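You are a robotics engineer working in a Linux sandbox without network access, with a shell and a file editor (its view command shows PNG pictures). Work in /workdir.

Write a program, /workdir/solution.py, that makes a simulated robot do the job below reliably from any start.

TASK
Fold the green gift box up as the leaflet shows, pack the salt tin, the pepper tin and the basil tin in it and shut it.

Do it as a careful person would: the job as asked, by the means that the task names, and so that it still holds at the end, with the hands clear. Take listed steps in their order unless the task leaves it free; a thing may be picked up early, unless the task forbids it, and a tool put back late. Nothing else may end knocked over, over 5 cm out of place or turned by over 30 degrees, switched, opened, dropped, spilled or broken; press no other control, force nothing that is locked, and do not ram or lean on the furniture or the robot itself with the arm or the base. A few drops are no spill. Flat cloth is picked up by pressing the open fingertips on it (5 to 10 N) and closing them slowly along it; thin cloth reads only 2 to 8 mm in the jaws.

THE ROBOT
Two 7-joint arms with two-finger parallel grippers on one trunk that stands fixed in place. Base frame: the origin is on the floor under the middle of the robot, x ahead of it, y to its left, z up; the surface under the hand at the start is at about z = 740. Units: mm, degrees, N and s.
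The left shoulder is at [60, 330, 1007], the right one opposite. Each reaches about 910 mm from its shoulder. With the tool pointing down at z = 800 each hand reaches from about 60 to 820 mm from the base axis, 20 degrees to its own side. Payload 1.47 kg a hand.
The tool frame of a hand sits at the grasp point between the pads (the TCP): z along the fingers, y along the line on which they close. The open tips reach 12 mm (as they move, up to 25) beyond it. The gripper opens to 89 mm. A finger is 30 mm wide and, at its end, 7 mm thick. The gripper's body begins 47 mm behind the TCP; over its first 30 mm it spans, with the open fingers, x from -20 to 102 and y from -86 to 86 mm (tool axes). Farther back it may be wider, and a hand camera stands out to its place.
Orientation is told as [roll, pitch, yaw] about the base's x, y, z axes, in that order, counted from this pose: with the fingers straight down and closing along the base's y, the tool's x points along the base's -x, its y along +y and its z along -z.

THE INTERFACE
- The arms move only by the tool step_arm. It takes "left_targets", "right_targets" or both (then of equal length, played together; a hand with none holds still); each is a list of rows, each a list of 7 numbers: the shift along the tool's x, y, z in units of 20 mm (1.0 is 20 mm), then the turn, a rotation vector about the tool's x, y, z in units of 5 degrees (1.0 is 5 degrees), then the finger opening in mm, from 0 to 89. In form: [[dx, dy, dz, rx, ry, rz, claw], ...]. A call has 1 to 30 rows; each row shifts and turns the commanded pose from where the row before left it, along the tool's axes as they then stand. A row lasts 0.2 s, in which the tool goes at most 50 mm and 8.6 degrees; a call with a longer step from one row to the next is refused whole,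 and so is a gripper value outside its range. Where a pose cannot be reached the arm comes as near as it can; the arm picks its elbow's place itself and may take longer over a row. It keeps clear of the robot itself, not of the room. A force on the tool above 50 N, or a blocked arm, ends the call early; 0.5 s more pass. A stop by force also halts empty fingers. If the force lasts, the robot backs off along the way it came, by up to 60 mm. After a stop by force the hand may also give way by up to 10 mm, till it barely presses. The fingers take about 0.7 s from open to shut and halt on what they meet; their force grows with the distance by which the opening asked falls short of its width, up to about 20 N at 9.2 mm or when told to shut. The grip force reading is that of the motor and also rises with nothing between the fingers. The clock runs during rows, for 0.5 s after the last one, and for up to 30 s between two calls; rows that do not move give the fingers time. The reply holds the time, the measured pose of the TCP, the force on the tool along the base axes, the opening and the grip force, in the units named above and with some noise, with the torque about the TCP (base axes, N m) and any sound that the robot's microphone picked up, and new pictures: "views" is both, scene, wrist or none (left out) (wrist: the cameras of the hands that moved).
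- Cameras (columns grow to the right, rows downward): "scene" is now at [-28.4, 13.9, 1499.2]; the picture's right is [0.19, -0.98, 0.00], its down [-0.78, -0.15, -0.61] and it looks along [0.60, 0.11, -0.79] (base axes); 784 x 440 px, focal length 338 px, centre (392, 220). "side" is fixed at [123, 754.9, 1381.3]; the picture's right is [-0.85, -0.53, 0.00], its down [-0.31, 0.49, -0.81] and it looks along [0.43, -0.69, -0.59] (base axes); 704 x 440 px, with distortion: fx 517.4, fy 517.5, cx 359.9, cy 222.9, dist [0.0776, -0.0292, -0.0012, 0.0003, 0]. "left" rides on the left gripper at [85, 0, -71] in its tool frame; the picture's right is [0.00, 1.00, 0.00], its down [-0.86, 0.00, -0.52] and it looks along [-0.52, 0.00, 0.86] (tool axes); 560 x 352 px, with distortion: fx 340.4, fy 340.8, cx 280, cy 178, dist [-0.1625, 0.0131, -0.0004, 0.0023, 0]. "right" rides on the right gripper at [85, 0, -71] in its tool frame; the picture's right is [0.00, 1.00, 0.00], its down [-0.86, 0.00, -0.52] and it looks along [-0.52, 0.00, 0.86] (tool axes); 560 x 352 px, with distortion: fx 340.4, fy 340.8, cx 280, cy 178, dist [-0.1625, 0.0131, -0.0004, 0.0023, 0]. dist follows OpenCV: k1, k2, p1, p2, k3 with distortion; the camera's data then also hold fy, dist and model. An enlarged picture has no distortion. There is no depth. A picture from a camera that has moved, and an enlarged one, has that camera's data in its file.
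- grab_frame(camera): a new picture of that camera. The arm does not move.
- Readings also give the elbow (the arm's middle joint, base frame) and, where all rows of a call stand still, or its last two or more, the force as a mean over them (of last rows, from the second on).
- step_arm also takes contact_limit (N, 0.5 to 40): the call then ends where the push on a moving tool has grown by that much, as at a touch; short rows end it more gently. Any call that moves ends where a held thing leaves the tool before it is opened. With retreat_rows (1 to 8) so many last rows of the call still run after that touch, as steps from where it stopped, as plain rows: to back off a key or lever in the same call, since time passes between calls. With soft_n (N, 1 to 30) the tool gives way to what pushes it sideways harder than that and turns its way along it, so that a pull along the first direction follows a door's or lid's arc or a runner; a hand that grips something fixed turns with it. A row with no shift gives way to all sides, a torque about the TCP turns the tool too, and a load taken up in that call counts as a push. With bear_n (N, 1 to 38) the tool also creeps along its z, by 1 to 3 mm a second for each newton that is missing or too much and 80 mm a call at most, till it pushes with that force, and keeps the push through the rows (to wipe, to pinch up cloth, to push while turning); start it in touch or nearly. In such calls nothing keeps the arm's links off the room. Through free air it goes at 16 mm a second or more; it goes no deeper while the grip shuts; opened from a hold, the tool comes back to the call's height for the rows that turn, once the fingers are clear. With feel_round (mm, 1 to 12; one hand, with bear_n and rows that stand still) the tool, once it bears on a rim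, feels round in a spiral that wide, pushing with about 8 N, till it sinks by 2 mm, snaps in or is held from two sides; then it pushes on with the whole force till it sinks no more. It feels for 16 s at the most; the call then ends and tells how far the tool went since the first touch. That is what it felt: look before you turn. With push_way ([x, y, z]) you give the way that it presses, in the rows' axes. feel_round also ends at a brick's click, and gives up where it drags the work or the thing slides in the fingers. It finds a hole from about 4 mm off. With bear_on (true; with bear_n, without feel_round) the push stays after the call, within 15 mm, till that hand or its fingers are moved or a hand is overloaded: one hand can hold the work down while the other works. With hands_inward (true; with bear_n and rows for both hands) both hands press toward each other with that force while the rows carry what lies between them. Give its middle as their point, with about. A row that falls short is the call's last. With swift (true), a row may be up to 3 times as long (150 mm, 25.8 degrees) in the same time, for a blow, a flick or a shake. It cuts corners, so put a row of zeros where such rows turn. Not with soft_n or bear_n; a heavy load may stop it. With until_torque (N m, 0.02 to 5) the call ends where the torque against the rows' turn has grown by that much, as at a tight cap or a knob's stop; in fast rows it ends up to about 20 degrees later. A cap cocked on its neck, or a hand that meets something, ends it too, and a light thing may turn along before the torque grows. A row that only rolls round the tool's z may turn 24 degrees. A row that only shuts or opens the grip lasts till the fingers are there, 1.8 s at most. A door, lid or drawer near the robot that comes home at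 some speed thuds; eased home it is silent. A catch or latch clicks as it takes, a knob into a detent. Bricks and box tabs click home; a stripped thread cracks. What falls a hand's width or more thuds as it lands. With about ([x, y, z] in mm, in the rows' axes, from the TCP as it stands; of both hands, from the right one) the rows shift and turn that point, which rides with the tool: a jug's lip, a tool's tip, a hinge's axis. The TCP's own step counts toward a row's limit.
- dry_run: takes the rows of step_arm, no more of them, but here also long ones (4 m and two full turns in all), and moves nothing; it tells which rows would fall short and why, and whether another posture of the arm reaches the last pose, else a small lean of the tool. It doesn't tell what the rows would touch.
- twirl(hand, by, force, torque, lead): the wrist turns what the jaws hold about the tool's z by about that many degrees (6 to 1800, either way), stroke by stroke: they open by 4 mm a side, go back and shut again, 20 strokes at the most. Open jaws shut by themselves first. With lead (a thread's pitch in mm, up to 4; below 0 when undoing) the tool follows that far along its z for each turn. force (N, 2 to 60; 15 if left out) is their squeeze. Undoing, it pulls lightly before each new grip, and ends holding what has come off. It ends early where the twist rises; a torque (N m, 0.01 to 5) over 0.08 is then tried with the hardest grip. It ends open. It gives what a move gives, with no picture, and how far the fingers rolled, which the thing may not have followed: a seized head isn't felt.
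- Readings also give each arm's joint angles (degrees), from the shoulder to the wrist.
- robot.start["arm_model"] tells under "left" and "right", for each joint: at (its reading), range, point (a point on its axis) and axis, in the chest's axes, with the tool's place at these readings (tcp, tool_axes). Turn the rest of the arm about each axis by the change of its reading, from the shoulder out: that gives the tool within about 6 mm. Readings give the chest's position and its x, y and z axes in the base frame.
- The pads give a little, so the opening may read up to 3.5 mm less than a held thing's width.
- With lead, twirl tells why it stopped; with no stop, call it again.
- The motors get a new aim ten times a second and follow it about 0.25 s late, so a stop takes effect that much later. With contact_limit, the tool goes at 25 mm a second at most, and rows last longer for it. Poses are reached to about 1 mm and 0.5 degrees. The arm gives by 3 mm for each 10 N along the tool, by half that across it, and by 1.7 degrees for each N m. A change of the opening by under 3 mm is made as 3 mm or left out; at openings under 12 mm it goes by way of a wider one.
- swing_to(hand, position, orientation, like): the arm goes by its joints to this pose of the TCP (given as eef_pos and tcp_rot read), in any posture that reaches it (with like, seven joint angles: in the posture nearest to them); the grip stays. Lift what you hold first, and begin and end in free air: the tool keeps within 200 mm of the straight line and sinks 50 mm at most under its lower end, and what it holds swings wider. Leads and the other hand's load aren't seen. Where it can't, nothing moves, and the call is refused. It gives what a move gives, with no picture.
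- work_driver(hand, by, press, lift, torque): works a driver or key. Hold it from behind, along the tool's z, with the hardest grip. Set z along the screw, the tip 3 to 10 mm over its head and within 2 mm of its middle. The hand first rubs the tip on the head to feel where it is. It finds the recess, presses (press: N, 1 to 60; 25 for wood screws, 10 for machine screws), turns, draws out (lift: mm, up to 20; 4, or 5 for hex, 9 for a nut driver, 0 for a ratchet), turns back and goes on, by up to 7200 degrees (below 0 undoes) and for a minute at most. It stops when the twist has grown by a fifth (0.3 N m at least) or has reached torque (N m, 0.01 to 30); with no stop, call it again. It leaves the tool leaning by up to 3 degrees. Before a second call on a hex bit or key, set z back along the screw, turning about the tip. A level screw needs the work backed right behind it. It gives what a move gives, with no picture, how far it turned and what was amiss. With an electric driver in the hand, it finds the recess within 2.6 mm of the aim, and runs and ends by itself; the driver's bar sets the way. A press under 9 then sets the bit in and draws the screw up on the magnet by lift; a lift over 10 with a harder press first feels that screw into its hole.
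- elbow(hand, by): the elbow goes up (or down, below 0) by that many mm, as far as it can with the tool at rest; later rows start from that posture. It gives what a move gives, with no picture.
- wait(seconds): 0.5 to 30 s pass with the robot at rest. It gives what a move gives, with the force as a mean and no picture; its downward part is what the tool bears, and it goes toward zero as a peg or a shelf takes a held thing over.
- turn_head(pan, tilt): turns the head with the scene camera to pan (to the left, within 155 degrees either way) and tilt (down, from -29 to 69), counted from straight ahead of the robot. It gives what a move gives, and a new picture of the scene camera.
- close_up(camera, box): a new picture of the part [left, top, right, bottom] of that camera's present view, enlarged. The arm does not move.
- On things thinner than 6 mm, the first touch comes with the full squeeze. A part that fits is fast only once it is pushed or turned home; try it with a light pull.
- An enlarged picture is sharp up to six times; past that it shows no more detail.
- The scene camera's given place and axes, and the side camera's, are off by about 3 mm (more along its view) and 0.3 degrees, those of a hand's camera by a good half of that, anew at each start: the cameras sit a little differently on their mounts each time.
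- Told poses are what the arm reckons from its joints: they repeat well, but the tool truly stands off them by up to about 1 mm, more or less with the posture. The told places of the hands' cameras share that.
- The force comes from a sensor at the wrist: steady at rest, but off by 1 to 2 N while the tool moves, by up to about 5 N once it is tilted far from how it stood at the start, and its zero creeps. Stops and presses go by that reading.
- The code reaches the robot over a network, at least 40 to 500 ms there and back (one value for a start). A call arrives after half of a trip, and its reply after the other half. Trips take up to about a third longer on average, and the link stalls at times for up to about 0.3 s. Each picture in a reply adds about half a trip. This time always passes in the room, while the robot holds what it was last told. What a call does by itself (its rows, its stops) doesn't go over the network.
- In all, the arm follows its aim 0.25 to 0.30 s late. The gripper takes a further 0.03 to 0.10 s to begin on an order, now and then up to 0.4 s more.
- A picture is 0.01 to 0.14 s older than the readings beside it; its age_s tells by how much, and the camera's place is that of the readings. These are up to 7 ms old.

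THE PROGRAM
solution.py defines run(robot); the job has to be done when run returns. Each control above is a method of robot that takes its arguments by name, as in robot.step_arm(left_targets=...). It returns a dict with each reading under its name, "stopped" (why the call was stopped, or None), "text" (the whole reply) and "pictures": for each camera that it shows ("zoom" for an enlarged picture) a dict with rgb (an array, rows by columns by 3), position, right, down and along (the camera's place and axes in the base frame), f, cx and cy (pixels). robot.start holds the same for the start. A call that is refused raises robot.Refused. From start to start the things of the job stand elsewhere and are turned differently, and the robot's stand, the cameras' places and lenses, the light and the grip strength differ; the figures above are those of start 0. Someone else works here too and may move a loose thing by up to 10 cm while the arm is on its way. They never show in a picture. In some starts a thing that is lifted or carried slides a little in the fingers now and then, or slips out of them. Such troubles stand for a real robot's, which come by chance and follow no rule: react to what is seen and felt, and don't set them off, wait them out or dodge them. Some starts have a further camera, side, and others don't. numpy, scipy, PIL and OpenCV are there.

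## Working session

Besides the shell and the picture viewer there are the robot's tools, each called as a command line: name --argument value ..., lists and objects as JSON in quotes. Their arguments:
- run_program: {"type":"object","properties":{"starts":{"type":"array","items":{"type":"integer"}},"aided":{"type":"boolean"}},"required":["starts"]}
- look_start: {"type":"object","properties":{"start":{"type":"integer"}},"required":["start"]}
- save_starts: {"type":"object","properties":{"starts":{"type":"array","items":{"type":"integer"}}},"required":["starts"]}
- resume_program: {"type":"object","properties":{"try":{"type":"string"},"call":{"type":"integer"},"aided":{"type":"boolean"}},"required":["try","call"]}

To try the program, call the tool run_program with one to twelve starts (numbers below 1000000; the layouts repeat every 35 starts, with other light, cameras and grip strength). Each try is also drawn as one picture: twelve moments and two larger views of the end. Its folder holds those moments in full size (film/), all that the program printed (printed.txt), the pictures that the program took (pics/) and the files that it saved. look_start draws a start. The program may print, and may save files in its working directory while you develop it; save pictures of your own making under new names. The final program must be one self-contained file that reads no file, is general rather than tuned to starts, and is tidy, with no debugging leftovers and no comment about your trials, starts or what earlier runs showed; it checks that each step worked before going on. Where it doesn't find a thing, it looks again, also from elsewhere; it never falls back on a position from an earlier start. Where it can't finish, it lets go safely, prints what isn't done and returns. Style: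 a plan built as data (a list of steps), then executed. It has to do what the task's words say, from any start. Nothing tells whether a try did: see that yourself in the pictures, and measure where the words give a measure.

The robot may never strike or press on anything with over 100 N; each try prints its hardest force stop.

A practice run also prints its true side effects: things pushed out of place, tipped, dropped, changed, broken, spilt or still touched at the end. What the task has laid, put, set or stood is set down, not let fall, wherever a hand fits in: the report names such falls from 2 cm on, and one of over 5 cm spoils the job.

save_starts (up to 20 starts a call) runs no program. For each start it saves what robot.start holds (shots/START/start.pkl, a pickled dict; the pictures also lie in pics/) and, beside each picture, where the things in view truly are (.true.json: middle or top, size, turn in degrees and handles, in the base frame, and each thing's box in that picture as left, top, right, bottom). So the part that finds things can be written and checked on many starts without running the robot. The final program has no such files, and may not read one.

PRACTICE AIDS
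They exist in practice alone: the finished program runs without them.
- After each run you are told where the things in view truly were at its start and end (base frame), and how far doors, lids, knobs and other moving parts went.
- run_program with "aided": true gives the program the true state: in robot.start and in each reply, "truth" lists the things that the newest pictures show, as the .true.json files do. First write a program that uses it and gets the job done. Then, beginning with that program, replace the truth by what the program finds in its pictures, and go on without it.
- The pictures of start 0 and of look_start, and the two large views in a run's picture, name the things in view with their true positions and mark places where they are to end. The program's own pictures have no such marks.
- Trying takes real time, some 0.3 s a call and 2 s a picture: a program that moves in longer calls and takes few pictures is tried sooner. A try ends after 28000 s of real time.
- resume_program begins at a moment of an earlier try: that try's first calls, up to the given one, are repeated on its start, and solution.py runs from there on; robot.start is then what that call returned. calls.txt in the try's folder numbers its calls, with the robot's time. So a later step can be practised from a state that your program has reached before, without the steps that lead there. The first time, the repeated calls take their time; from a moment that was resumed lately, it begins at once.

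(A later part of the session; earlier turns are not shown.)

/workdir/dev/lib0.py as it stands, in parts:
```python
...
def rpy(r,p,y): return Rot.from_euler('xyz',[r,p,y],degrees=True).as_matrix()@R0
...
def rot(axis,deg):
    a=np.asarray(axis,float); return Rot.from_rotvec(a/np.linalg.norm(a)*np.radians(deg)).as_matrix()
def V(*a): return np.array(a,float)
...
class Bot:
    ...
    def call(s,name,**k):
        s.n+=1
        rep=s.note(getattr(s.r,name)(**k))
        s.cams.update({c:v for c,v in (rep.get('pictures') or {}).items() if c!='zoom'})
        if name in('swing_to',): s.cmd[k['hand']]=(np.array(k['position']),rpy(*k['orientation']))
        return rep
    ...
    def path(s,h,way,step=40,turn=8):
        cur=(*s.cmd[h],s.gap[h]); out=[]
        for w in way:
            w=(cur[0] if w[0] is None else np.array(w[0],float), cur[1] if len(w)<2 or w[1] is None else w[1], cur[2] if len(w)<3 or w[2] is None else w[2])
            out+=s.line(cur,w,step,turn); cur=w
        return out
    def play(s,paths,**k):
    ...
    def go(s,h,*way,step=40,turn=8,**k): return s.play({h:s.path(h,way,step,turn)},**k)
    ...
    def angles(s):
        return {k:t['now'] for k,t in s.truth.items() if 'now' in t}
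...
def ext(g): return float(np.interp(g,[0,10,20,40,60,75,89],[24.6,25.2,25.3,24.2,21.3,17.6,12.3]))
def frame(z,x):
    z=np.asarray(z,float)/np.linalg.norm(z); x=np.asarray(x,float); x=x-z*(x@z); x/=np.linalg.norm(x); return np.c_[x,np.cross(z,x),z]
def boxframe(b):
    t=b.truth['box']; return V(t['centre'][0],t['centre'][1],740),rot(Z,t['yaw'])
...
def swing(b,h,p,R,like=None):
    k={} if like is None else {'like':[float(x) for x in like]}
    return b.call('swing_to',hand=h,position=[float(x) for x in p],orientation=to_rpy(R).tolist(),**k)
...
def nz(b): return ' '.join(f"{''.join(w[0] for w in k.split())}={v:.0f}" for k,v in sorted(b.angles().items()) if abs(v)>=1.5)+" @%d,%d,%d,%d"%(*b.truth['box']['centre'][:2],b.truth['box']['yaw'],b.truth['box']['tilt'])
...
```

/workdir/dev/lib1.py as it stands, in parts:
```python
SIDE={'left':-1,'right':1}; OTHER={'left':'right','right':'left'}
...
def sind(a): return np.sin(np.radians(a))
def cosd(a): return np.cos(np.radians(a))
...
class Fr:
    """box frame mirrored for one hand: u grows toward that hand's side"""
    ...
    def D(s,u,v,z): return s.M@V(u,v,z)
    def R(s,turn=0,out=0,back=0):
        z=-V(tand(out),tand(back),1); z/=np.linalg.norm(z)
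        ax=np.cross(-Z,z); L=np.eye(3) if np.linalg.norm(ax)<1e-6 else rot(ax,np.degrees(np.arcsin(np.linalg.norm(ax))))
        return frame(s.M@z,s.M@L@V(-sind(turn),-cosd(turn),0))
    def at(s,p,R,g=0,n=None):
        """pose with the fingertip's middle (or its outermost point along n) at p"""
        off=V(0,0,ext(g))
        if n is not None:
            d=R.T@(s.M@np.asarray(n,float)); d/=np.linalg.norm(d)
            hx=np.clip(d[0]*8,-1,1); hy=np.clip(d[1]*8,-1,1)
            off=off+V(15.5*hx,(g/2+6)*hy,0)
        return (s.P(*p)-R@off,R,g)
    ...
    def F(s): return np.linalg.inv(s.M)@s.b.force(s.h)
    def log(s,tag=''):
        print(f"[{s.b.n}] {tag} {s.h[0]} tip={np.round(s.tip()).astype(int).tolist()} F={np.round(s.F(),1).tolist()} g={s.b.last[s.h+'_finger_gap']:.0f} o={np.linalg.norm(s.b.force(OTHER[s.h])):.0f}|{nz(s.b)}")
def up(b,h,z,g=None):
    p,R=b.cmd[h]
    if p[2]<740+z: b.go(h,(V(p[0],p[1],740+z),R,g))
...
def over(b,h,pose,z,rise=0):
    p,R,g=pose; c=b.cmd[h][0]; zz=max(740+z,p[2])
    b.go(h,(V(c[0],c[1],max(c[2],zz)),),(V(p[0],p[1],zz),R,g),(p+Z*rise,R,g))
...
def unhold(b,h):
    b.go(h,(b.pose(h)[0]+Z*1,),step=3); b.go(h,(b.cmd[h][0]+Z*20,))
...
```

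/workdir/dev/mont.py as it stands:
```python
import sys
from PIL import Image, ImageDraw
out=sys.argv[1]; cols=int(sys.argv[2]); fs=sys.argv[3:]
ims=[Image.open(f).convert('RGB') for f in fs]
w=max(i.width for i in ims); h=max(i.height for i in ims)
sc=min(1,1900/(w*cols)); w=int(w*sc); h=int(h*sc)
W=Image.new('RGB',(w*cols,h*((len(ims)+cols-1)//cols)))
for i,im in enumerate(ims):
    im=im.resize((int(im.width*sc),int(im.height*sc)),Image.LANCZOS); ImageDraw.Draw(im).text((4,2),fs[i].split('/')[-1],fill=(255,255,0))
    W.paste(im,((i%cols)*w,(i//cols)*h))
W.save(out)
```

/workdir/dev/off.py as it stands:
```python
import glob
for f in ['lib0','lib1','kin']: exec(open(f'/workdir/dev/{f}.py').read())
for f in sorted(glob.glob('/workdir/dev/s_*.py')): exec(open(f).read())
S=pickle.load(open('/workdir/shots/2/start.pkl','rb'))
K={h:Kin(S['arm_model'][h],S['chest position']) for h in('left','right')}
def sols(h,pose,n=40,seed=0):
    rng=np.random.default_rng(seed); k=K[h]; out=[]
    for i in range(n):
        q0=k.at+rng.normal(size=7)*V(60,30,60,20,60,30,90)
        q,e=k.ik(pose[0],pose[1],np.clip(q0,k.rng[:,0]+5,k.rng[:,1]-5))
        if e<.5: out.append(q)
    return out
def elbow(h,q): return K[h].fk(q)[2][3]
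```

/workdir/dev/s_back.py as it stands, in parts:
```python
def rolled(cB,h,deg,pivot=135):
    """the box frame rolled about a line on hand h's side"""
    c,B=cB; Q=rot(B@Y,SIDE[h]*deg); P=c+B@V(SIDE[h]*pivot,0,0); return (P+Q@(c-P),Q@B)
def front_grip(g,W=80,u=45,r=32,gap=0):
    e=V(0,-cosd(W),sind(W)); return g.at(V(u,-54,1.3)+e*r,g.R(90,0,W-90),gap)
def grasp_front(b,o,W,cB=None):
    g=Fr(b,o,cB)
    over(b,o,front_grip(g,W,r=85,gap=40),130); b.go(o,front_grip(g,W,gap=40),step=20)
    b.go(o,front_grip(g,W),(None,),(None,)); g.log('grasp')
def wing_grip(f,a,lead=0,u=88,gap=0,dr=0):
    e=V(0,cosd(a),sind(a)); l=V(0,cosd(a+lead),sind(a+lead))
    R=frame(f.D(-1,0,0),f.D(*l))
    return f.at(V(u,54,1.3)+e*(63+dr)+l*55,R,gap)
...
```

resume_program --try "032_start2" --call 89 --aided true

```text
start 2: the program ran to its end; ended at 244 s after 22 calls; force stops 0; side effects: gift box front is still touched; picture: runs/033_start2/film.png
truly, at the start (base frame, mm): green gift box middle [588.0, 30.0, 741.0], turned -173.0 degrees; salt tin middle [536.0, 240.0, 749.0], turned -74.0 degrees; green gift box inside top [589.0, 26.0, 743.0], turned -173.0 degrees; pepper tin middle [542.0, -304.0, 749.0], turned 0.0 degrees; basil tin middle [553.0, -385.0, 749.0], turned 28.0 degrees; green gift box right lid wing middle [509.0, -151.0, 741.0], turned to 0.0 degrees (shut 90.0, open 0.0); green gift box right front ear middle [470.0, 100.0, 741.0], turned to -0.0 degrees (shut 90.0, open 0.0); green gift box right back ear middle [490.0, -67.0, 741.0], turned to 0.0 degrees (shut 90.0, open 0.0); green gift box right outer wall middle [469.0, 15.0, 741.0], turned to -0.0 degrees (shut 90.0, open 0.0); green gift box right wall top middle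 [434.0, 11.0, 741.0], turned to 0.0 degrees (shut 90.0, open 0.0); green gift box front wall middle [578.0, 114.0, 741.0], turned to 0.0 degrees (shut 90.0, open 0.0); green gift box right inner wall middle [400.0, 7.0, 741.0], turned to 0.0 degrees (shut 90.0, open 0.0); green gift box lid middle [609.0, -139.0, 741.0], turned to -0.0 degrees (shut 90.0, open 0.0); green gift box tuck flap middle [619.0, -218.0, 741.0], turned to -0.0 degrees (shut 90.0, open 0.0); green gift box back wall middle [599.0, -55.0, 741.0], turned to -0.0 degrees (shut 90.0, open 0.0); green gift box left front ear middle [686.0, 126.0, 741.0], turned to -0.0 degrees (shut 90.0, open 0.0)
truly, at the end (base frame, mm): green gift box middle [480.0, 4.0, 742.0], turned -90.0 degrees; salt tin middle [484.0, 266.0, 749.0], turned -144.0 degrees; green gift box inside top [484.0, 4.0, 744.0], turned -90.0 degrees; pepper tin middle [542.0, -304.0, 749.0], turned 0.0 degrees; basil tin middle [553.0, -385.0, 749.0], turned 28.0 degrees; green gift box front wall middle [426.0, 4.0, 773.0], turned to 90.2 degrees (shut 90.0, open 0.0); green gift box left front ear middle [423.0, 112.0, 773.0], turned to -8.7 degrees (shut 90.0, open 0.0); green gift box left outer wall middle [480.0, 124.0, 743.0], turned to 0.6 degrees (shut 90.0, open 0.0); green gift box left wall top middle [480.0, 159.0, 744.0], turned to 1.2 degrees (shut 90.0, open 0.0); green gift box right wall top middle [479.0, -125.0, 793.0], turned to 32.5 degrees (shut 90.0, open 0.0); green gift box back wall middle [548.0, 4.0, 770.0], turned to 63.7 degrees (shut 90.0, open 0.0); green gift box right front ear middle [449.0, -83.0, 772.0], turned to 86.5 degrees (shut 90.0, open 0.0); green gift box left back ear middle [548.0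, 112.0, 770.0], turned to -0.5 degrees (shut 90.0, open 0.0); green gift box right inner wall middle [479.0, -100.0, 814.0], turned to 63.9 degrees (shut 90.0, open 0.0); green gift box left inner wall middle [480.0, 193.0, 745.0], turned to 0.8 degrees (shut 90.0, open 0.0); green gift box right lid wing middle [561.0, -89.0, 854.0], turned to 50.0 degrees (shut 90.0, open 0.0)
truly, parts that move: green gift box right lid wing turns from 90 (shut) to 0 (open) degrees: 0 at the start, -0.3 to 64.7 on the way, 50 at the end; green gift box right front ear turns from 90 (shut) to 0 (open) degrees: -0 at the start, -8 to 157.9 on the way, 86.5 at the end; green gift box right back ear turns from 90 (shut) to 0 (open) degrees: 0 at the start, -0.6 to 158.1 on the way, 85.6 at the end; green gift box right outer wall turns from 90 (shut) to 0 (open) degrees: -0 at the start, -0 to 90.4 on the way, 50.4 at the end; green gift box right wall top turns from 90 (shut) to 0 (open) degrees: 0 at the start, 0 to 64.6 on the way, 32.5 at the end; green gift box front wall turns from 90 (shut) to 0 (open) degrees: 0 at the start, 0 to 90.3 on the way, 90.2 at the end; green gift box right inner wall turns from 90 (shut) to 0 (open) degrees: 0 at the start, 0 to 113.1 on the way, 63.9 at the end; green gift box lid turns from 90 (shut) to 0 (open) degrees: -0 at the start, -0 to 8 on the way, 7.8 at the end
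[1] t=209.4  left p=[426.0, 51.5, 796.4] r=[-0.2, 29.9, 89.7] F=[-0.3, 0.3, 0.1] gap=2.9 gf=25.2 q=[155.3, -19.3, -123.7, 141.5, 38.8, 16.2, -98.7]
[1] t=209.4  right p=[454.7, -190.6, 872.4] r=[1.8, 8.0, -89.8] F=[0.1, -0.2, 0.0] gap=0.0 gf=23.0 q=[64.3, -6.3, -47.4, 139.9, 3.8, 40.4, -76.1]
[3] tilt r tip=[251, 0, 11] F=[0.3, -0.6, 0.4] g=0 o=3|bw=62 fw=90 lfe=-9 low=3 lwt=4 rfe=86 rlw=50 @480,9,-90,8
[5] under r tip=[202, 0, 11] F=[1.3, -0.6, -0.1] g=0 o=4|bw=63 fw=90 lfe=-9 rbe=87 rfe=86 riw=7 rlw=50 row=12 rwt=7 @480,4,-90,1
[6]  r tip=[161, 0, 75] F=[0.9, -0.4, -0.1] g=0 o=3|bw=63 fw=90 lfe=-9 rbe=87 rfe=86 riw=7 rlw=50 row=47 rwt=8 @480,4,-90,1
[7]  r tip=[93, -1, 99] F=[1.1, -0.5, 0.3] g=0 o=2|bw=63 fw=90 lfe=-9 rbe=87 rfe=89 riw=5 rlw=50 row=86 rwt=6 @480,4,-90,1
[8] 30 r tip=[92, 0, 66] F=[2.1, 0.3, 1.7] g=70 o=1|bw=63 fw=90 lfe=-9 rbe=90 rfe=90 riw=12 rlw=50 row=90 rwt=16 @480,4,-90,1
[9] 60 r tip=[74, -1, 59] F=[2.9, 0.1, 1.3] g=70 o=3|bw=63 fw=90 lfe=-9 rbe=92 rfe=90 riw=13 rlw=50 row=90 rwt=42 @480,5,-90,1
[10] 90 r tip=[70, -1, 50] F=[2.0, -0.8, 2.6] g=59 o=3|bw=63 fw=90 lfe=-9 rbe=96 rfe=90 riw=19 rlw=50 row=90 rwt=65 @480,5,-90,1
[11] 120 r tip=[71, -1, 41] F=[-0.1, -0.5, 3.1] g=44 o=1|bw=63 fw=90 lfe=-9 rbe=96 rfe=90 riw=55 rlw=50 row=90 rwt=62 @480,4,-90,0
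[12] 150 r tip=[77, 0, 36] F=[1.4, -1.4, 5.9] g=28 o=2|bw=63 fw=90 lfe=-9 rbe=89 rfe=89 riw=94 rlw=50 row=88 rwt=53 @480,5,-90,1
[13] 168 r tip=[79, 0, 35] F=[-1.6, -2.5, 9.4] g=23 o=2|bw=63 fw=90 lfe=-9 rbe=89 rfe=89 riw=106 rlw=50 row=89 rwt=49 @480,4,-90,1
[14] 180 r tip=[81, 0, 34] F=[-3.0, -1.8, 7.4] g=19 o=2|bw=63 fw=90 lfe=-9 rbe=89 rfe=90 riw=113 rlw=50 row=90 rwt=48 @480,4,-90,0
[17] pinch r tip=[81, 0, 35] F=[-2.8, -1.9, 7.0] g=20 o=3|bw=63 fw=90 lfe=-9 rbe=89 rfe=90 riw=113 rlw=50 row=90 rwt=48 @480,3,-90,0
[18] open r tip=[80, 0, 37] F=[-1.6, -0.6, 2.8] g=30 o=2|bw=63 fw=90 lfe=-9 rbe=89 rfe=89 riw=107 rlw=50 row=89 rwt=43 @480,4,-90,0
[20] off r tip=[235, 1, 110] F=[0.3, -0.5, -0.2] g=30 o=1|bw=64 fw=90 lfe=-9 l=8 rbe=86 rfe=86 riw=64 rlw=50 row=50 rwt=32 @480,4,-90,0
[20] t=243.6  right p=[480.5, -231.0, 874.9] r=[-0.2, 0.0, 0.1] F=[-0.5, -0.3, -0.2] gap=29.6 gf=0.0 q=[107.3, -35.4, -87.9, 130.2, -42.5, 59.5, -135.2]
```

```bash
cd /workdir; ls runs/033_start2/pics; python3 dev/mont.py pics/m.png 2 runs/033_start2/pics/*zoom.png
```

```text
125_scene.json
125_scene.png
141_side.json
141_side.png
142_zoom.json
142_zoom.png
147_side.json
147_side.png
148_zoom.json
148_zoom.png
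```

View /workdir/pics/m.png

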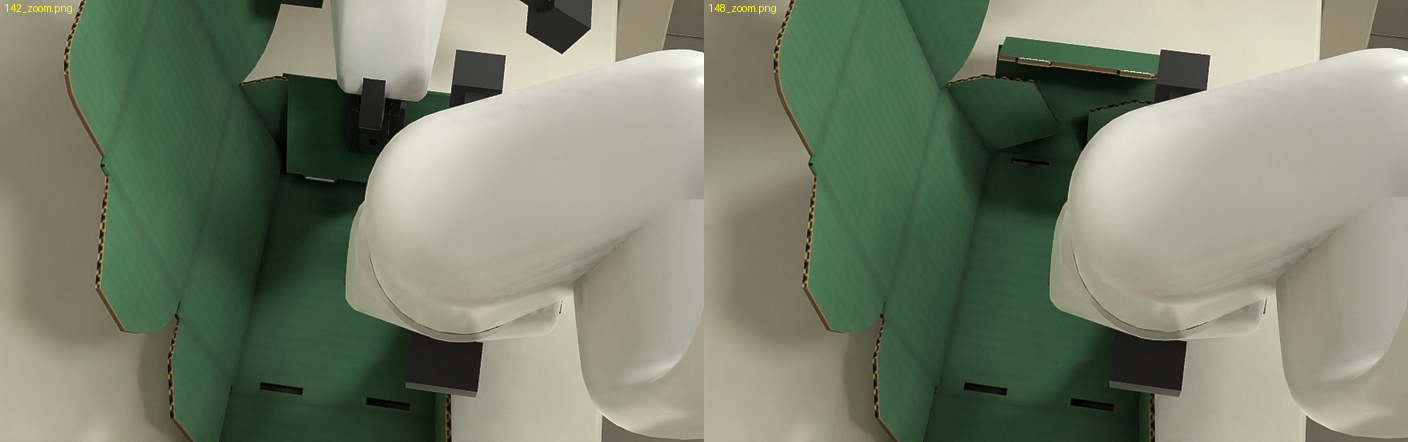

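```bash
cd /workdir; cat > dev/e17.py <<'EOF'
def run(robot):
    b=Bot(robot); b.gap={'left':0,'right':0}; h='right'; b.call('grab_frame',camera='scene')
    f=Fr(b,h); L=35
    def A(a):
        r=np.interp(a,[55,90],[40,50]); l=np.interp(a,[55,110],[L,17])
        return f.at((35,-54-r*cosd(a)-1.3*sind(a),1.3+r*sind(a)-1.3*cosd(a)),f.R(90,12,-l),n=(0,1,0))
    for top,dw,lo in ((153,0,65),(153,0,65),(153,0,65),(153,20,65),(153,0,65),(157,0,65),(161,0,65),(165,0,65),(165,0,65)):
        b.go(h,*[A(a) for a in np.r_[np.arange(lo,top,10),top,top]],step=12)
        if dw: b.call('wait',seconds=dw)
        s=f"{top} {b.angles()['front wall']:.1f} F={np.round(f.F(),1)}"
        b.go(h,*[A(a) for a in np.r_[np.arange(top,lo,-10),lo]],step=20); print(s,nz(b),b.angles()['front wall'])
    b.call('wait',seconds=30); print(nz(b))
    for a in (80,90,100,110,120,130,120,110,100,90,80,70):
        b.go(h,A(a),(None,),(None,),step=10); print(a,b.angles()['front wall'],np.round(f.F(),1))
EOF
cat dev/lib0.py dev/lib1.py dev/s_*.py dev/e17.py > solution.py
```

```text
(no output)
```

resume_program --try "028_start2" --call 39 --aided true

```text
start 2: the program ran to its end; ended at 199 s after 33 calls; force stops 0; side effects: gift box is still touched; picture: runs/034_start2/film.png
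truly, at the start (base frame, mm): green gift box middle [588.0, 30.0, 741.0], turned -173.0 degrees; salt tin middle [536.0, 240.0, 749.0], turned -74.0 degrees; green gift box inside top [589.0, 26.0, 743.0], turned -173.0 degrees; pepper tin middle [542.0, -304.0, 749.0], turned 0.0 degrees; basil tin middle [553.0, -385.0, 749.0], turned 28.0 degrees; green gift box right lid wing middle [509.0, -151.0, 741.0], turned to 0.0 degrees (shut 90.0, open 0.0); green gift box right front ear middle [470.0, 100.0, 741.0], turned to -0.0 degrees (shut 90.0, open 0.0); green gift box right back ear middle [490.0, -67.0, 741.0], turned to 0.0 degrees (shut 90.0, open 0.0); green gift box right outer wall middle [469.0, 15.0, 741.0], turned to -0.0 degrees (shut 90.0, open 0.0); green gift box right wall top middle [434.0, 11.0, 741.0], turned to 0.0 degrees (shut 90.0, open 0.0); green gift box front wall middle [578.0, 114.0, 741.0], turned to 0.0 degrees (shut 90.0, open 0.0); green gift box right inner wall middle [400.0, 7.0, 741.0], turned to 0.0 degrees (shut 90.0, open 0.0); green gift box lid middle [609.0, -139.0, 741.0], turned to -0.0 degrees (shut 90.0, open 0.0); green gift box tuck flap middle [619.0, -218.0, 741.0], turned to -0.0 degrees (shut 90.0, open 0.0); green gift box back wall middle [599.0, -55.0, 741.0], turned to -0.0 degrees (shut 90.0, open 0.0); green gift box left front ear middle [686.0, 126.0, 741.0], turned to -0.0 degrees (shut 90.0, open 0.0)
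truly, at the end (base frame, mm): green gift box middle [432.0, -3.0, 741.0], turned -91.0 degrees; salt tin middle [482.0, 259.0, 749.0], turned -143.0 degrees; green gift box inside top [436.0, -3.0, 743.0], turned -91.0 degrees; pepper tin middle [542.0, -304.0, 749.0], turned 0.0 degrees; basil tin middle [553.0, -385.0, 749.0], turned 28.0 degrees; green gift box front wall middle [380.0, -2.0, 773.0], turned to 94.5 degrees (shut 90.0, open 0.0); green gift box back wall middle [518.0, -4.0, 741.0], turned to 0.0 degrees (shut 90.0, open 0.0); green gift box right front ear middle [364.0, -105.0, 773.0], turned to -38.8 degrees (shut 90.0, open 0.0); green gift box left back ear middle [517.0, 105.0, 742.0], turned to 0.0 degrees (shut 90.0, open 0.0); green gift box left outer wall middle [433.0, 117.0, 741.0], turned to 0.0 degrees (shut 90.0, open 0.0); green gift box right back ear middle [515.0, -113.0, 742.0], turned to 0.0 degrees (shut 90.0, open 0.0); green gift box right outer wall middle [430.0, -123.0, 741.0], turned to -0.0 degrees (shut 90.0, open 0.0); green gift box left front ear middle [367.0, 101.0, 773.0], turned to -38.8 degrees (shut 90.0, open 0.0); green gift box lid middle [601.0, -5.0, 741.0], turned to -0.0 degrees (shut 90.0, open 0.0); green gift box left wall top middle [434.0, 152.0, 742.0], turned to -0.0 degrees (shut 90.0, open 0.0); green gift box right wall top middle [430.0, -158.0, 742.0], turned to 0.0 degrees (shut 90.0, open 0.0)
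truly, parts that move: green gift box right lid wing turns from 90 (shut) to 0 (open) degrees: 0 at the start, 0 to 0 on the way, 0 at the end; green gift box right front ear turns from 90 (shut) to 0 (open) degrees: -0 at the start, -75.5 to -0 on the way, -38.8 at the end; green gift box right back ear turns from 90 (shut) to 0 (open) degrees: 0 at the start, 0 to 0 on the way, 0 at the end; green gift box right outer wall turns from 90 (shut) to 0 (open) degrees: -0 at the start, -0 to -0 on the way, -0 at the end; green gift box right wall top turns from 90 (shut) to 0 (open) degrees: 0 at the start, 0 to 0 on the way, 0 at the end; green gift box front wall turns from 90 (shut) to 0 (open) degrees: 0 at the start, 0 to 160.4 on the way, 94.5 at the end; green gift box right inner wall turns from 90 (shut) to 0 (open) degrees: 0 at the start, 0 to 0 on the way, 0 at the end; green gift box lid turns from 90 (shut) to 0 (open) degrees: -0 at the start, -0 to -0 on the way, -0 at the end
153 147.8 F=[  4.5 -11.1  14.2] fw=82 lfe=-13 rfe=-13 @431,-3,-91,0 82.4
153 148.3 F=[  2.6 -10.5  12.5] fw=85 lfe=-14 rfe=-14 @431,-3,-91,0 84.6
153 148.5 F=[  3.1 -10.7  11.7] fw=86 lfe=-15 rfe=-15 @431,-3,-91,0 86.0
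153 151.2 F=[ 1.7 -6.5  6.8] fw=90 lfe=-24 rfe=-24 @432,-3,-91,0 90.4
153 150.2 F=[ 1.5 -9.   8. ] fw=90 lfe=-24 rfe=-24 @432,-3,-91,0 90.4
157 153.8 F=[ 3.4 -8.7  9.5] fw=91 lfe=-27 rfe=-27 @432,-3,-91,0 91.2
161 158.8 F=[ 3.8 -9.2 10.2] fw=92 lfe=-33 rfe=-33 @432,-3,-91,0 92.4
165 160.3 F=[  3.3 -11.1  14.6] fw=94 lfe=-37 rfe=-37 @432,-3,-91,0 93.7
165 160.4 F=[  4.2 -10.6  14.7] fw=94 lfe=-39 rfe=-39 @432,-3,-91,0 94.5
fw=94 lfe=-39 rfe=-39 @432,-3,-91,0
80 94.5 [ 0.5 -0.7  0.4]
90 94.5 [ 0.4 -0.2  0. ]
100 101.9 [ 0.3 -0.6  0. ]
110 110.0 [ 0.5 -1.5 -0.2]
120 120.3 [ 0.3 -1.5  0.3]
130 131.1 [-0.4 -1.8  1.6]
120 120.6 [ 0.3 -1.5  0.3]
110 110.5 [-0.1 -0.6  0.6]
100 102.3 [ 0.  -0.6  0.4]
90 94.5 [ 0.3 -0.4  0.1]
80 94.5 [ 0.3 -0.7  0.3]
70 94.5 [ 0.2 -0.2  0.2]
```

```bash
cd /workdir; cat > dev/geo.py <<'EOF'
import cv2
def mir(p): return [(-u,v) for u,v in p[::-1]]
def sym(p): return p+mir(p)
# name: (parent, hinge point, hinge axis, outline)
PAN={'base':(None,None,None,sym([(88,-54),(88,54)])),
 'fw':('base',(0,-54),(-1,0),sym([(85,-116.5),(85,-54)])),
 'bw':('base',(0,54),(1,0),sym([(85,54),(85,117)])),
 'l':('bw',(0,117),(1,0),sym([(77,117),(77,222)])),
 'tf':('l',(0,222),(1,0),sym([(72,222),(72,258),(66,272),(52,278)]))}
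for k,s in(('r',1),('l',-1)):
    M=lambda p:[(s*u,v) for u,v in p]
    PAN[k+'fe']=('fw',(85*s,0),(0,-s),M([(85,-56.5),(134.5,-56.5),(134.5,-98.5),(109,-112.5),(85,-114)]))
    PAN[k+'be']=('bw',(85*s,0),(0,-s),M([(85,56.5),(134.5,56.5),(134.5,98.5),(109,112.5),(85,114)]))
    PAN[k+'ow']=('base',(88.3*s,0),(0,-s),M([(88.3,-55),(151.3,-55),(151.3,55),(88.3,55)]))
    PAN[k+'wt']=(k+'ow',(151.3*s,0),(0,-s),M([(151.3,-55),(158.2,-55),(158.2,55),(151.3,55)]))
    PAN[k+'iw']=(k+'wt',(158.2*s,0),(0,-s),M([(158.2,-51),(219.5,-48),(219.5,48),(158.2,51)]))
    PAN[k+'lw']=('l',(77*s,0),(0,-s),M([(77,120),(88,122),(100,129),(112,140),(130,164),(130,196),(77,215)]))
def fill(poly,d=3):
    P=np.array(poly,np.float32); lo,hi=P.min(0),P.max(0)
    G=[(u,v) for u in np.arange(lo[0],hi[0],d) for v in np.arange(lo[1],hi[1],d) if cv2.pointPolygonTest(P,(float(u),float(v)),False)>=0]
    for a,b in zip(P,np.roll(P,1,0)): G+=list(np.linspace(a,b,int(np.linalg.norm(b-a)/d)+2))
    return np.c_[np.array(G),np.full(len(G),1.3)]
PTS={k:fill(v[3]) for k,v in PAN.items()}
def place(A):
    T={}
    for k,(par,hp,ax,_) in PAN.items():
        if par is None: T[k]=(np.eye(3),np.zeros(3)); continue
        Q=rot([*ax,0],A.get(k,0)); p=V(*hp,1.3); R,t=T[par]; T[k]=(R@Q,R@(p-Q@p)+t)
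    return T
def parts(g):
    e=24.6-ext(g); w=g/2; B={}
    for s in(1,-1):
        y=lambda a,b:tuple(sorted((s*a,s*b)))
        B['tip%d'%s]=((-16,16),y(w,w+6.5),(e,e+40)); B['kn%d'%s]=((-16,16),y(w+2,w+17),(e+40,e+55)); B['link%d'%s]=((-12,12),y(w*.5+5,50+.4*g),(55,78))
    B.update(body=((-22,22),(-52,52),(72,105)),body2=((-37,37),(-52,52),(105,175)),cam=((68,102),(-17,17),(78,112)),brk=((22,85),(-8,8),(100,125)),bump=((-55,-20),(-25,25),(105,145)),wrist=((-45,45),(-45,45),(175,300)))
    return B
def clear(pose,cB,A,skip=()):
    p,R,g=pose; c,B=cB; T=place(A); out=[]
    for k,(Q,t) in T.items():
        L=((PTS[k]@Q.T+t)@B.T+c-p)@R; L[:,2]=24.6-L[:,2]
        for n,bx in parts(g).items():
            if (k,n[:3]) in skip or k in skip: continue
            bx=np.array(bx); d=np.maximum(bx[:,0]-L,L-bx[:,1]); d=np.linalg.norm(np.maximum(d,0),axis=1)+np.minimum(d.max(1),0)
            out.append((round(float(d.min())-1.3),k,n))
    for n,bx in parts(g).items():
        C=np.array([(x,y,24.6-s) for x in bx[0] for y in bx[1] for s in bx[2]]); out.append((round((C@R.T+p)[:,2].min()-740),'table',n))
    return sorted(out)
EOF
echo "exec(open('/workdir/dev/geo.py').read())" >> dev/off.py
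cat > dev/t4.py <<'EOF'
exec(open('/workdir/dev/off.py').read())
cB=(V(500,0,740),rot(Z,-90)); f=Fr(None,'right',cB)
def A(a,turn,out,back,r,z,W=85,sv=1):
    e=V(0,sv*cosd(W),sind(W)); n=V(0,-sv*sind(W),cosd(W))
    d=X*cosd(a)+n*sind(a); m=-X*sind(a)+n*cosd(a)
    p=V(85,sv*54,1.3)+e*20+d*r-m*1.3; p[2]=z
    return f.at(p,f.R(turn,out,back),n=m)
for a in(-20,0,20,45,70,90,120,140,158):
    res=[]
    for turn in(30,50,70,90,110):
      for out in(0,20,35,50,60,70):
        for back in(-25,-10,0,15):
            pose=A(a,turn,out,back,38,20)
            c=min(clear(pose,cB,dict(fw=90,bw=W,l=5,rbe=a),skip=[('rbe','tip'),'lfe','lbe','low','lwt','liw','llw'])[0] for W in(85,))
            res.append((c[0],turn,out,back,c[1],c[2]))
    print(a,sorted(res)[::-1][:7])
EOF
time python3 dev/t4.py
```

```text
-20 [(17, 110, 60, -10, 'rbe', 'kn-1'), (16, 110, 60, 0, 'table', 'tip1'), (16, 90, 60, 15, 'rbe', 'kn-1'), (15, 110, 50, 0, 'rbe', 'kn-1'), (14, 110, 70, -25, 'table', 'bump'), (14, 110, 60, 15, 'table', 'tip1'), (14, 110, 50, -10, 'rlw', 'cam')]
0 [(16, 110, 60, 0, 'rbe', 'kn-1'), (14, 110, 70, -25, 'table', 'bump'), (14, 110, 60, 15, 'table', 'tip1'), (14, 110, 60, -10, 'rlw', 'cam'), (14, 110, 50, 15, 'rbe', 'kn-1'), (13, 110, 50, 0, 'rbe', 'kn-1'), (13, 30, 50, -25, 'rlw', 'link1')]
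20 [(13, 30, 50, -25, 'riw', 'link-1'), (12, 110, 60, 15, 'row', 'tip1'), (11, 110, 70, 0, 'table', 'bump'), (11, 110, 50, 15, 'row', 'tip1'), (11, 30, 50, -10, 'table', 'tip-1'), (10, 110, 70, 15, 'table', 'bump'), (10, 110, 70, -10, 'table', 'bump')]
45 [(9, 30, 35, -25, 'row', 'tip-1'), (8, 50, 35, -25, 'rlw', 'link1'), (8, 30, 20, -25, 'rlw', 'body'), (7, 110, 0, -25, 'rlw', 'body'), (6, 90, 20, -25, 'rlw', 'body'), (5, 70, 35, -25, 'row', 'tip-1'), (5, 50, 50, -25, 'row', 'tip-1')]
70 [(9, 50, 20, -25, 'rbe', 'kn1'), (9, 30, 35, -25, 'row', 'tip-1'), (9, 30, 20, -25, 'rbe', 'kn1'), (7, 70, 20, -25, 'rfe', 'body'), (6, 90, 20, -25, 'rfe', 'body'), (5, 70, 35, -25, 'row', 'tip-1'), (5, 50, 0, -25, 'fw', 'cam')]
90 [(10, 30, 20, -25, 'rbe', 'kn1'), (9, 30, 35, -25, 'rfe', 'cam'), (7, 50, 0, -25, 'fw', 'cam'), (7, 30, 0, -25, 'fw', 'cam'), (5, 50, 20, -25, 'rfe', 'body'), (4, 50, 35, -25, 'row', 'tip-1'), (4, 30, 50, -25, 'riw', 'link-1')]
120 [(10, 30, 20, -25, 'base', 'tip-1'), (9, 30, 35, -25, 'base', 'tip-1'), (8, 30, 50, -10, 'base', 'tip-1'), (7, 30, 50, -25, 'base', 'tip-1'), (6, 50, 70, 15, 'riw', 'body2'), (5, 30, 60, 0, 'row', 'link-1'), (5, 30, 0, -25, 'fw', 'cam')]
140 [(3, 30, 50, -25, 'rfe', 'body'), (3, 30, 0, -10, 'l', 'bump'), (2, 70, 70, -25, 'rfe', 'body'), (2, 30, 60, -10, 'row', 'link-1'), (2, 30, 20, -10, 'rlw', 'bump'), (1, 70, 70, 15, 'rlw', 'body'), (1, 50, 70, 0, 'rlw', 'link1')]
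158 [(5, 30, 35, -25, 'rfe', 'body'), (4, 30, 20, -25, 'rfe', 'body'), (2, 90, 70, -25, 'riw', 'bump'), (1, 90, 0, -25, 'l', 'link1'), (1, 70, 35, -25, 'fw', 'body'), (1, 50, 50, -25, 'rfe', 'body'), (0, 70, 20, -25, 'l', 'link1')]
real	0m12.898s
user	0m12.930s
sys	0m0.064s
```

```bash
cd /workdir; cat >> dev/lib1.py <<'EOF'
REST_Q=[105,-45,-95,130,-45,65,-90]
def rest(b,h,z=280):
    up(b,h,z); p=V(440,-SIDE[h]*340,740+z); R=rpy(0,0,-SIDE[h]*50)
    b.go(h,(p,R)); swing(b,h,p,R,REST_Q); 
def qs(b,h): print('     q',np.round(b.last[h+'_joint angles']).astype(int).tolist())
EOF
python3 - <<'EOF'
import re
s=open('/workdir/dev/s_back.py').read()
s=s[:s.index('def wing_grip')]+'''def lid_grip(f,hinge,th,u=88,gap=0):
    l=V(0,cosd(th),sind(th))
    return f.at(V(u,*hinge)+l*55,frame(f.D(-1,0,0),f.D(*l)),gap)
def wing_grip(f,a,lead=0,u=88,gap=0,dr=0):
    return lid_grip(f,(54+(63+dr)*cosd(a),1.3+(63+dr)*sind(a)),a+lead,u,gap)
def back(b,h='right',goal=None):
    o=OTHER[h]; cB=boxframe(b); W=min(90,b.angles()['front wall']-2)
    grasp_front(b,o,W)
    cB=(V(490,0,740),rot(Z,-90))
    b.go(o,front_grip(Fr(b,o,(cB[0]+Z*1,cB[1])),W),step=20)
    fr=Fr(b,h,rolled(cB,o,28))
    over(b,h,wing_grip(fr,0,u=175,gap=60),200)
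    b.go(o,*[front_grip(Fr(b,o,rolled(cB,o,d)),W) for d in (4,8,12,16,20,24,28)],views='scene'); qs(b,o)
    b.go(h,wing_grip(fr,0,gap=60),step=20); b.go(h,wing_grip(fr,0),(None,),(None,)); fr.log('wing'); qs(b,h)
    def two(steps):
        P={h:[],o:[]}
        for d,hinge,th in steps:
            k=rolled(cB,o,d); P[h].append(lid_grip(Fr(b,h,k),hinge,th)); P[o].append(front_grip(Fr(b,o,k),W))
        b.play({x:b.path(x,P[x],step=40,turn=8) for x in P}); Fr(b,h,cB).log(str(np.round([d,*hinge,th])))
    plate=lambda p:(-54+171*cosd(p),1.3+171*sind(p))
    two([(28-22*t,plate(16.4*t),28*t) for t in np.linspace(.15,1,7)])
    for v,th in ((104,31),(98,36),(94,44),(91,52)): two([(6,(v,49.6),th)])
    arc=lambda a,dv=0:(54+63*cosd(a)+dv,1.3+64*sind(a))
    two([(max(0,6-(a-50)/4),arc(a,-3),a+8) for a in range(56,81,6)])
    two([(0,arc(a,-2),a+8) for a in range(86,105,6)])
    g=Fr(b,o,cB); f=Fr(b,h,cB)
    b.go(o,front_grip(g,W,gap=30),(None,),(None,)); b.go(o,front_grip(g,W,r=80,gap=30),(b.cmd[o][0]+g.D(200,-60,90),)); f.log('alone')
    b.go(h,*[wing_grip(f,a,np.interp(a,[104,140],[8,4])) for a in np.r_[np.arange(110,142,6),142]]); f.log('top'); qs(b,h)
    b.call('wait',seconds=20); f.log('dwell')
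    b.go(h,*[wing_grip(f,a,4) for a in np.r_[np.arange(142,92,-7),92]])
    b.go(h,wing_grip(f,90,4,gap=70),(None,),(None,),(None,)); f.log('open')
    b.go(h,wing_grip(f,90,4,u=175,gap=70),views='scene'); f.log('off')
'''
open('/workdir/dev/s_back.py','w').write(s)
EOF
cat > dev/e18.py <<'EOF'
def run(robot):
    b=Bot(robot); b.gap={'left':0,'right':0}; h='right'; b.call('grab_frame',camera='scene')
    f=Fr(b,h); L=35
    def A(a):
        r=np.interp(a,[55,90],[40,50]); l=np.interp(a,[55,110],[L,17])
        return f.at((35,-54-r*cosd(a)-1.3*sind(a),1.3+r*sind(a)-1.3*cosd(a)),f.R(90,12,-l),n=(0,1,0))
    b.go(h,*[A(a) for a in np.r_[np.arange(65,153,10),153]],step=12); b.call('wait',seconds=15)
    b.go(h,*[A(a) for a in np.r_[np.arange(153,70,-10),70]],step=20); print(nz(b))
    rest(b,h); unhold(b,'left'); rest(b,'left'); qs(b,'left'); qs(b,'right'); b.call('grab_frame',camera='scene')
    back(b)
    rest(b,'left'); b.go('right',(b.cmd['right'][0]+V(-50,-100,50),)); rest(b,'right')
EOF
cat dev/lib0.py dev/lib1.py dev/s_*.py dev/e18.py > solution.py
```

```text
(no output)
```

resume_program --try "028_start2" --call 39 --aided true

```text
start 2: the program ran to its end; ended at 189 s after 42 calls; force stops 0; side effects: none; picture: runs/035_start2/film.png
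truly, at the start (base frame, mm): green gift box middle [588.0, 30.0, 741.0], turned -173.0 degrees; salt tin middle [536.0, 240.0, 749.0], turned -74.0 degrees; green gift box inside top [589.0, 26.0, 743.0], turned -173.0 degrees; pepper tin middle [542.0, -304.0, 749.0], turned 0.0 degrees; basil tin middle [553.0, -385.0, 749.0], turned 28.0 degrees; green gift box right lid wing middle [509.0, -151.0, 741.0], turned to 0.0 degrees (shut 90.0, open 0.0); green gift box right front ear middle [470.0, 100.0, 741.0], turned to -0.0 degrees (shut 90.0, open 0.0); green gift box right back ear middle [490.0, -67.0, 741.0], turned to 0.0 degrees (shut 90.0, open 0.0); green gift box right outer wall middle [469.0, 15.0, 741.0], turned to -0.0 degrees (shut 90.0, open 0.0); green gift box right wall top middle [434.0, 11.0, 741.0], turned to 0.0 degrees (shut 90.0, open 0.0); green gift box front wall middle [578.0, 114.0, 741.0], turned to 0.0 degrees (shut 90.0, open 0.0); green gift box right inner wall middle [400.0, 7.0, 741.0], turned to 0.0 degrees (shut 90.0, open 0.0); green gift box lid middle [609.0, -139.0, 741.0], turned to -0.0 degrees (shut 90.0, open 0.0); green gift box tuck flap middle [619.0, -218.0, 741.0], turned to -0.0 degrees (shut 90.0, open 0.0); green gift box back wall middle [599.0, -55.0, 741.0], turned to -0.0 degrees (shut 90.0, open 0.0); green gift box left front ear middle [686.0, 126.0, 741.0], turned to -0.0 degrees (shut 90.0, open 0.0)
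truly, at the end (base frame, mm): green gift box middle [484.0, -1.0, 741.0], turned -88.0 degrees; salt tin middle [482.0, 264.0, 749.0], turned -146.0 degrees; green gift box inside top [488.0, -1.0, 743.0], turned -88.0 degrees; pepper tin middle [542.0, -304.0, 749.0], turned 0.0 degrees; basil tin middle [553.0, -385.0, 749.0], turned 28.0 degrees; green gift box left lid wing middle [548.0, 101.0, 856.0], turned to 0.5 degrees (shut 90.0, open 0.0); green gift box right lid wing middle [554.0, -99.0, 856.0], turned to 1.5 degrees (shut 90.0, open 0.0); green gift box left inner wall middle [478.0, 188.0, 743.0], turned to 1.1 degrees (shut 90.0, open 0.0); green gift box right inner wall middle [490.0, -190.0, 743.0], turned to 0.0 degrees (shut 90.0, open 0.0); green gift box right wall top middle [489.0, -156.0, 742.0], turned to 0.0 degrees (shut 90.0, open 0.0); green gift box left wall top middle [479.0, 153.0, 742.0], turned to 1.0 degrees (shut 90.0, open 0.0); green gift box right front ear middle [424.0, -110.0, 771.0], turned to -23.9 degrees (shut 90.0, open 0.0); green gift box left front ear middle [417.0, 103.0, 771.0], turned to -23.9 degrees (shut 90.0, open 0.0); green gift box left back ear middle [540.0, 109.0, 771.0], turned to -1.1 degrees (shut 90.0, open 0.0); green gift box right back ear middle [547.0, -108.0, 771.0], turned to -1.1 degrees (shut 90.0, open 0.0); green gift box right outer wall middle [488.0, -121.0, 742.0], turned to 0.6 degrees (shut 90.0, open 0.0)
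truly, parts that move: green gift box right lid wing turns from 90 (shut) to 0 (open) degrees: 0 at the start, -3.2 to 1.8 on the way, 1.5 at the end; green gift box right front ear turns from 90 (shut) to 0 (open) degrees: -0 at the start, -45.3 to -0 on the way, -23.9 at the end; green gift box right back ear turns from 90 (shut) to 0 (open) degrees: 0 at the start, -3.6 to 0.1 on the way, -1.1 at the end; green gift box right outer wall turns from 90 (shut) to 0 (open) degrees: -0 at the start, -0 to 1.8 on the way, 0.6 at the end; green gift box right wall top turns from 90 (shut) to 0 (open) degrees: 0 at the start, 0 to 0 on the way, 0 at the end; green gift box front wall turns from 90 (shut) to 0 (open) degrees: 0 at the start, 0 to 151.2 on the way, 89.2 at the end; green gift box right inner wall turns from 90 (shut) to 0 (open) degrees: 0 at the start, 0 to 0 on the way, 0 at the end; green gift box lid turns from 90 (shut) to 0 (open) degrees: -0 at the start, -0.2 to 23 on the way, 6.9 at the end
fw=90 lfe=-24 rfe=-24 @432,-3,-91,0
     q [66, -37, -53, 126, -29, 80, -105]
     q [66, -37, -53, 126, -29, 80, -105]
[16] grasp l tip=[46, -55, 32] F=[0.0, 0.1, -0.2] g=3 o=0|fw=88 lfe=-24 rfe=-24 @429,-1,-91,0
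     q [55, 4, -28, 141, 55, 32, -109]
[21] wing r tip=[89, 172, 2] F=[0.3, -0.5, -0.3] g=3 o=1|fw=88 lbe=2 lfe=-24 liw=6 low=12 lwt=7 rfe=-24 @490,16,-90,28
     q [148, -56, -128, 93, 30, 45, -20]
[22] [  6. 110.  50.  28.] r tip=[79, 159, 100] F=[0.3, -1.9, 0.4] g=3 o=1|bw=5 fw=103 lfe=-24 liw=6 low=2 l=8 rfe=-24 @489,2,-90,16
[23] [  6. 104.  50.  31.] r tip=[81, 153, 102] F=[1.4, 1.7, 1.3] g=3 o=3|bw=6 fw=103 lfe=-24 liw=6 low=3 l=9 rfe=-24 @485,2,-90,16
[24] [ 6. 98. 50. 36.] r tip=[81, 146, 108] F=[1.1, 3.8, 1.8] g=3 o=5|bw=10 fw=104 lfe=-24 liw=6 low=4 l=11 rfe=-24 @483,2,-91,16
[25] [ 6. 94. 50. 44.] r tip=[80, 138, 114] F=[1.3, 4.9, 2.7] g=3 o=7|bw=14 fw=104 lfe=-24 low=4 l=16 rfe=-24 @481,2,-91,15
[26] [ 6. 91. 50. 52.] r tip=[80, 130, 119] F=[2.0, 5.8, 3.8] g=3 o=8|bw=15 fw=104 lfe=-24 low=5 l=23 rfe=-24 @480,2,-91,15
[27] [ 0. 62. 64. 88.] r tip=[90, 66, 120] F=[2.5, 2.1, 1.3] g=3 o=6|bw=75 fw=90 lfe=-24 l=12 rfe=-24 @487,-1,-91,1
[28] [  0.  37.  63. 112.] r tip=[89, 18, 116] F=[2.0, 1.6, 1.6] g=3 o=4|bw=101 fw=89 lfe=-24 l=10 rfe=-24 @488,-1,-90,1
[30] alone r tip=[88, 17, 116] F=[0.2, -0.3, 1.3] g=3 o=0|bw=96 fw=89 lfe=-24 l=16 rfe=-24 rlw=-3 row=2 @484,5,-93,2
[31] top r tip=[87, -42, 75] F=[0.5, -1.4, 6.5] g=3 o=0|bw=136 fw=89 lfe=-24 l=11 rfe=-24 @483,2,-89,0
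     q [97, -101, -116, 136, -12, 33, -165]
[32] dwell r tip=[87, -43, 75] F=[0.9, -2.4, 6.0] g=3 o=0|bw=137 fw=89 lfe=-24 l=10 rbe=-4 rfe=-24 @483,2,-89,0
[34] open r tip=[88, 50, 120] F=[0.5, -0.4, 0.0] g=70 o=0|bw=80 fw=89 lfe=-24 l=7 rfe=-24 rlw=2 @484,-1,-88,0
[35] off r tip=[175, 50, 120] F=[0.5, -0.6, 0.4] g=70 o=0|bw=80 fw=89 lfe=-24 l=7 rfe=-24 rlw=2 @484,-1,-88,0
```

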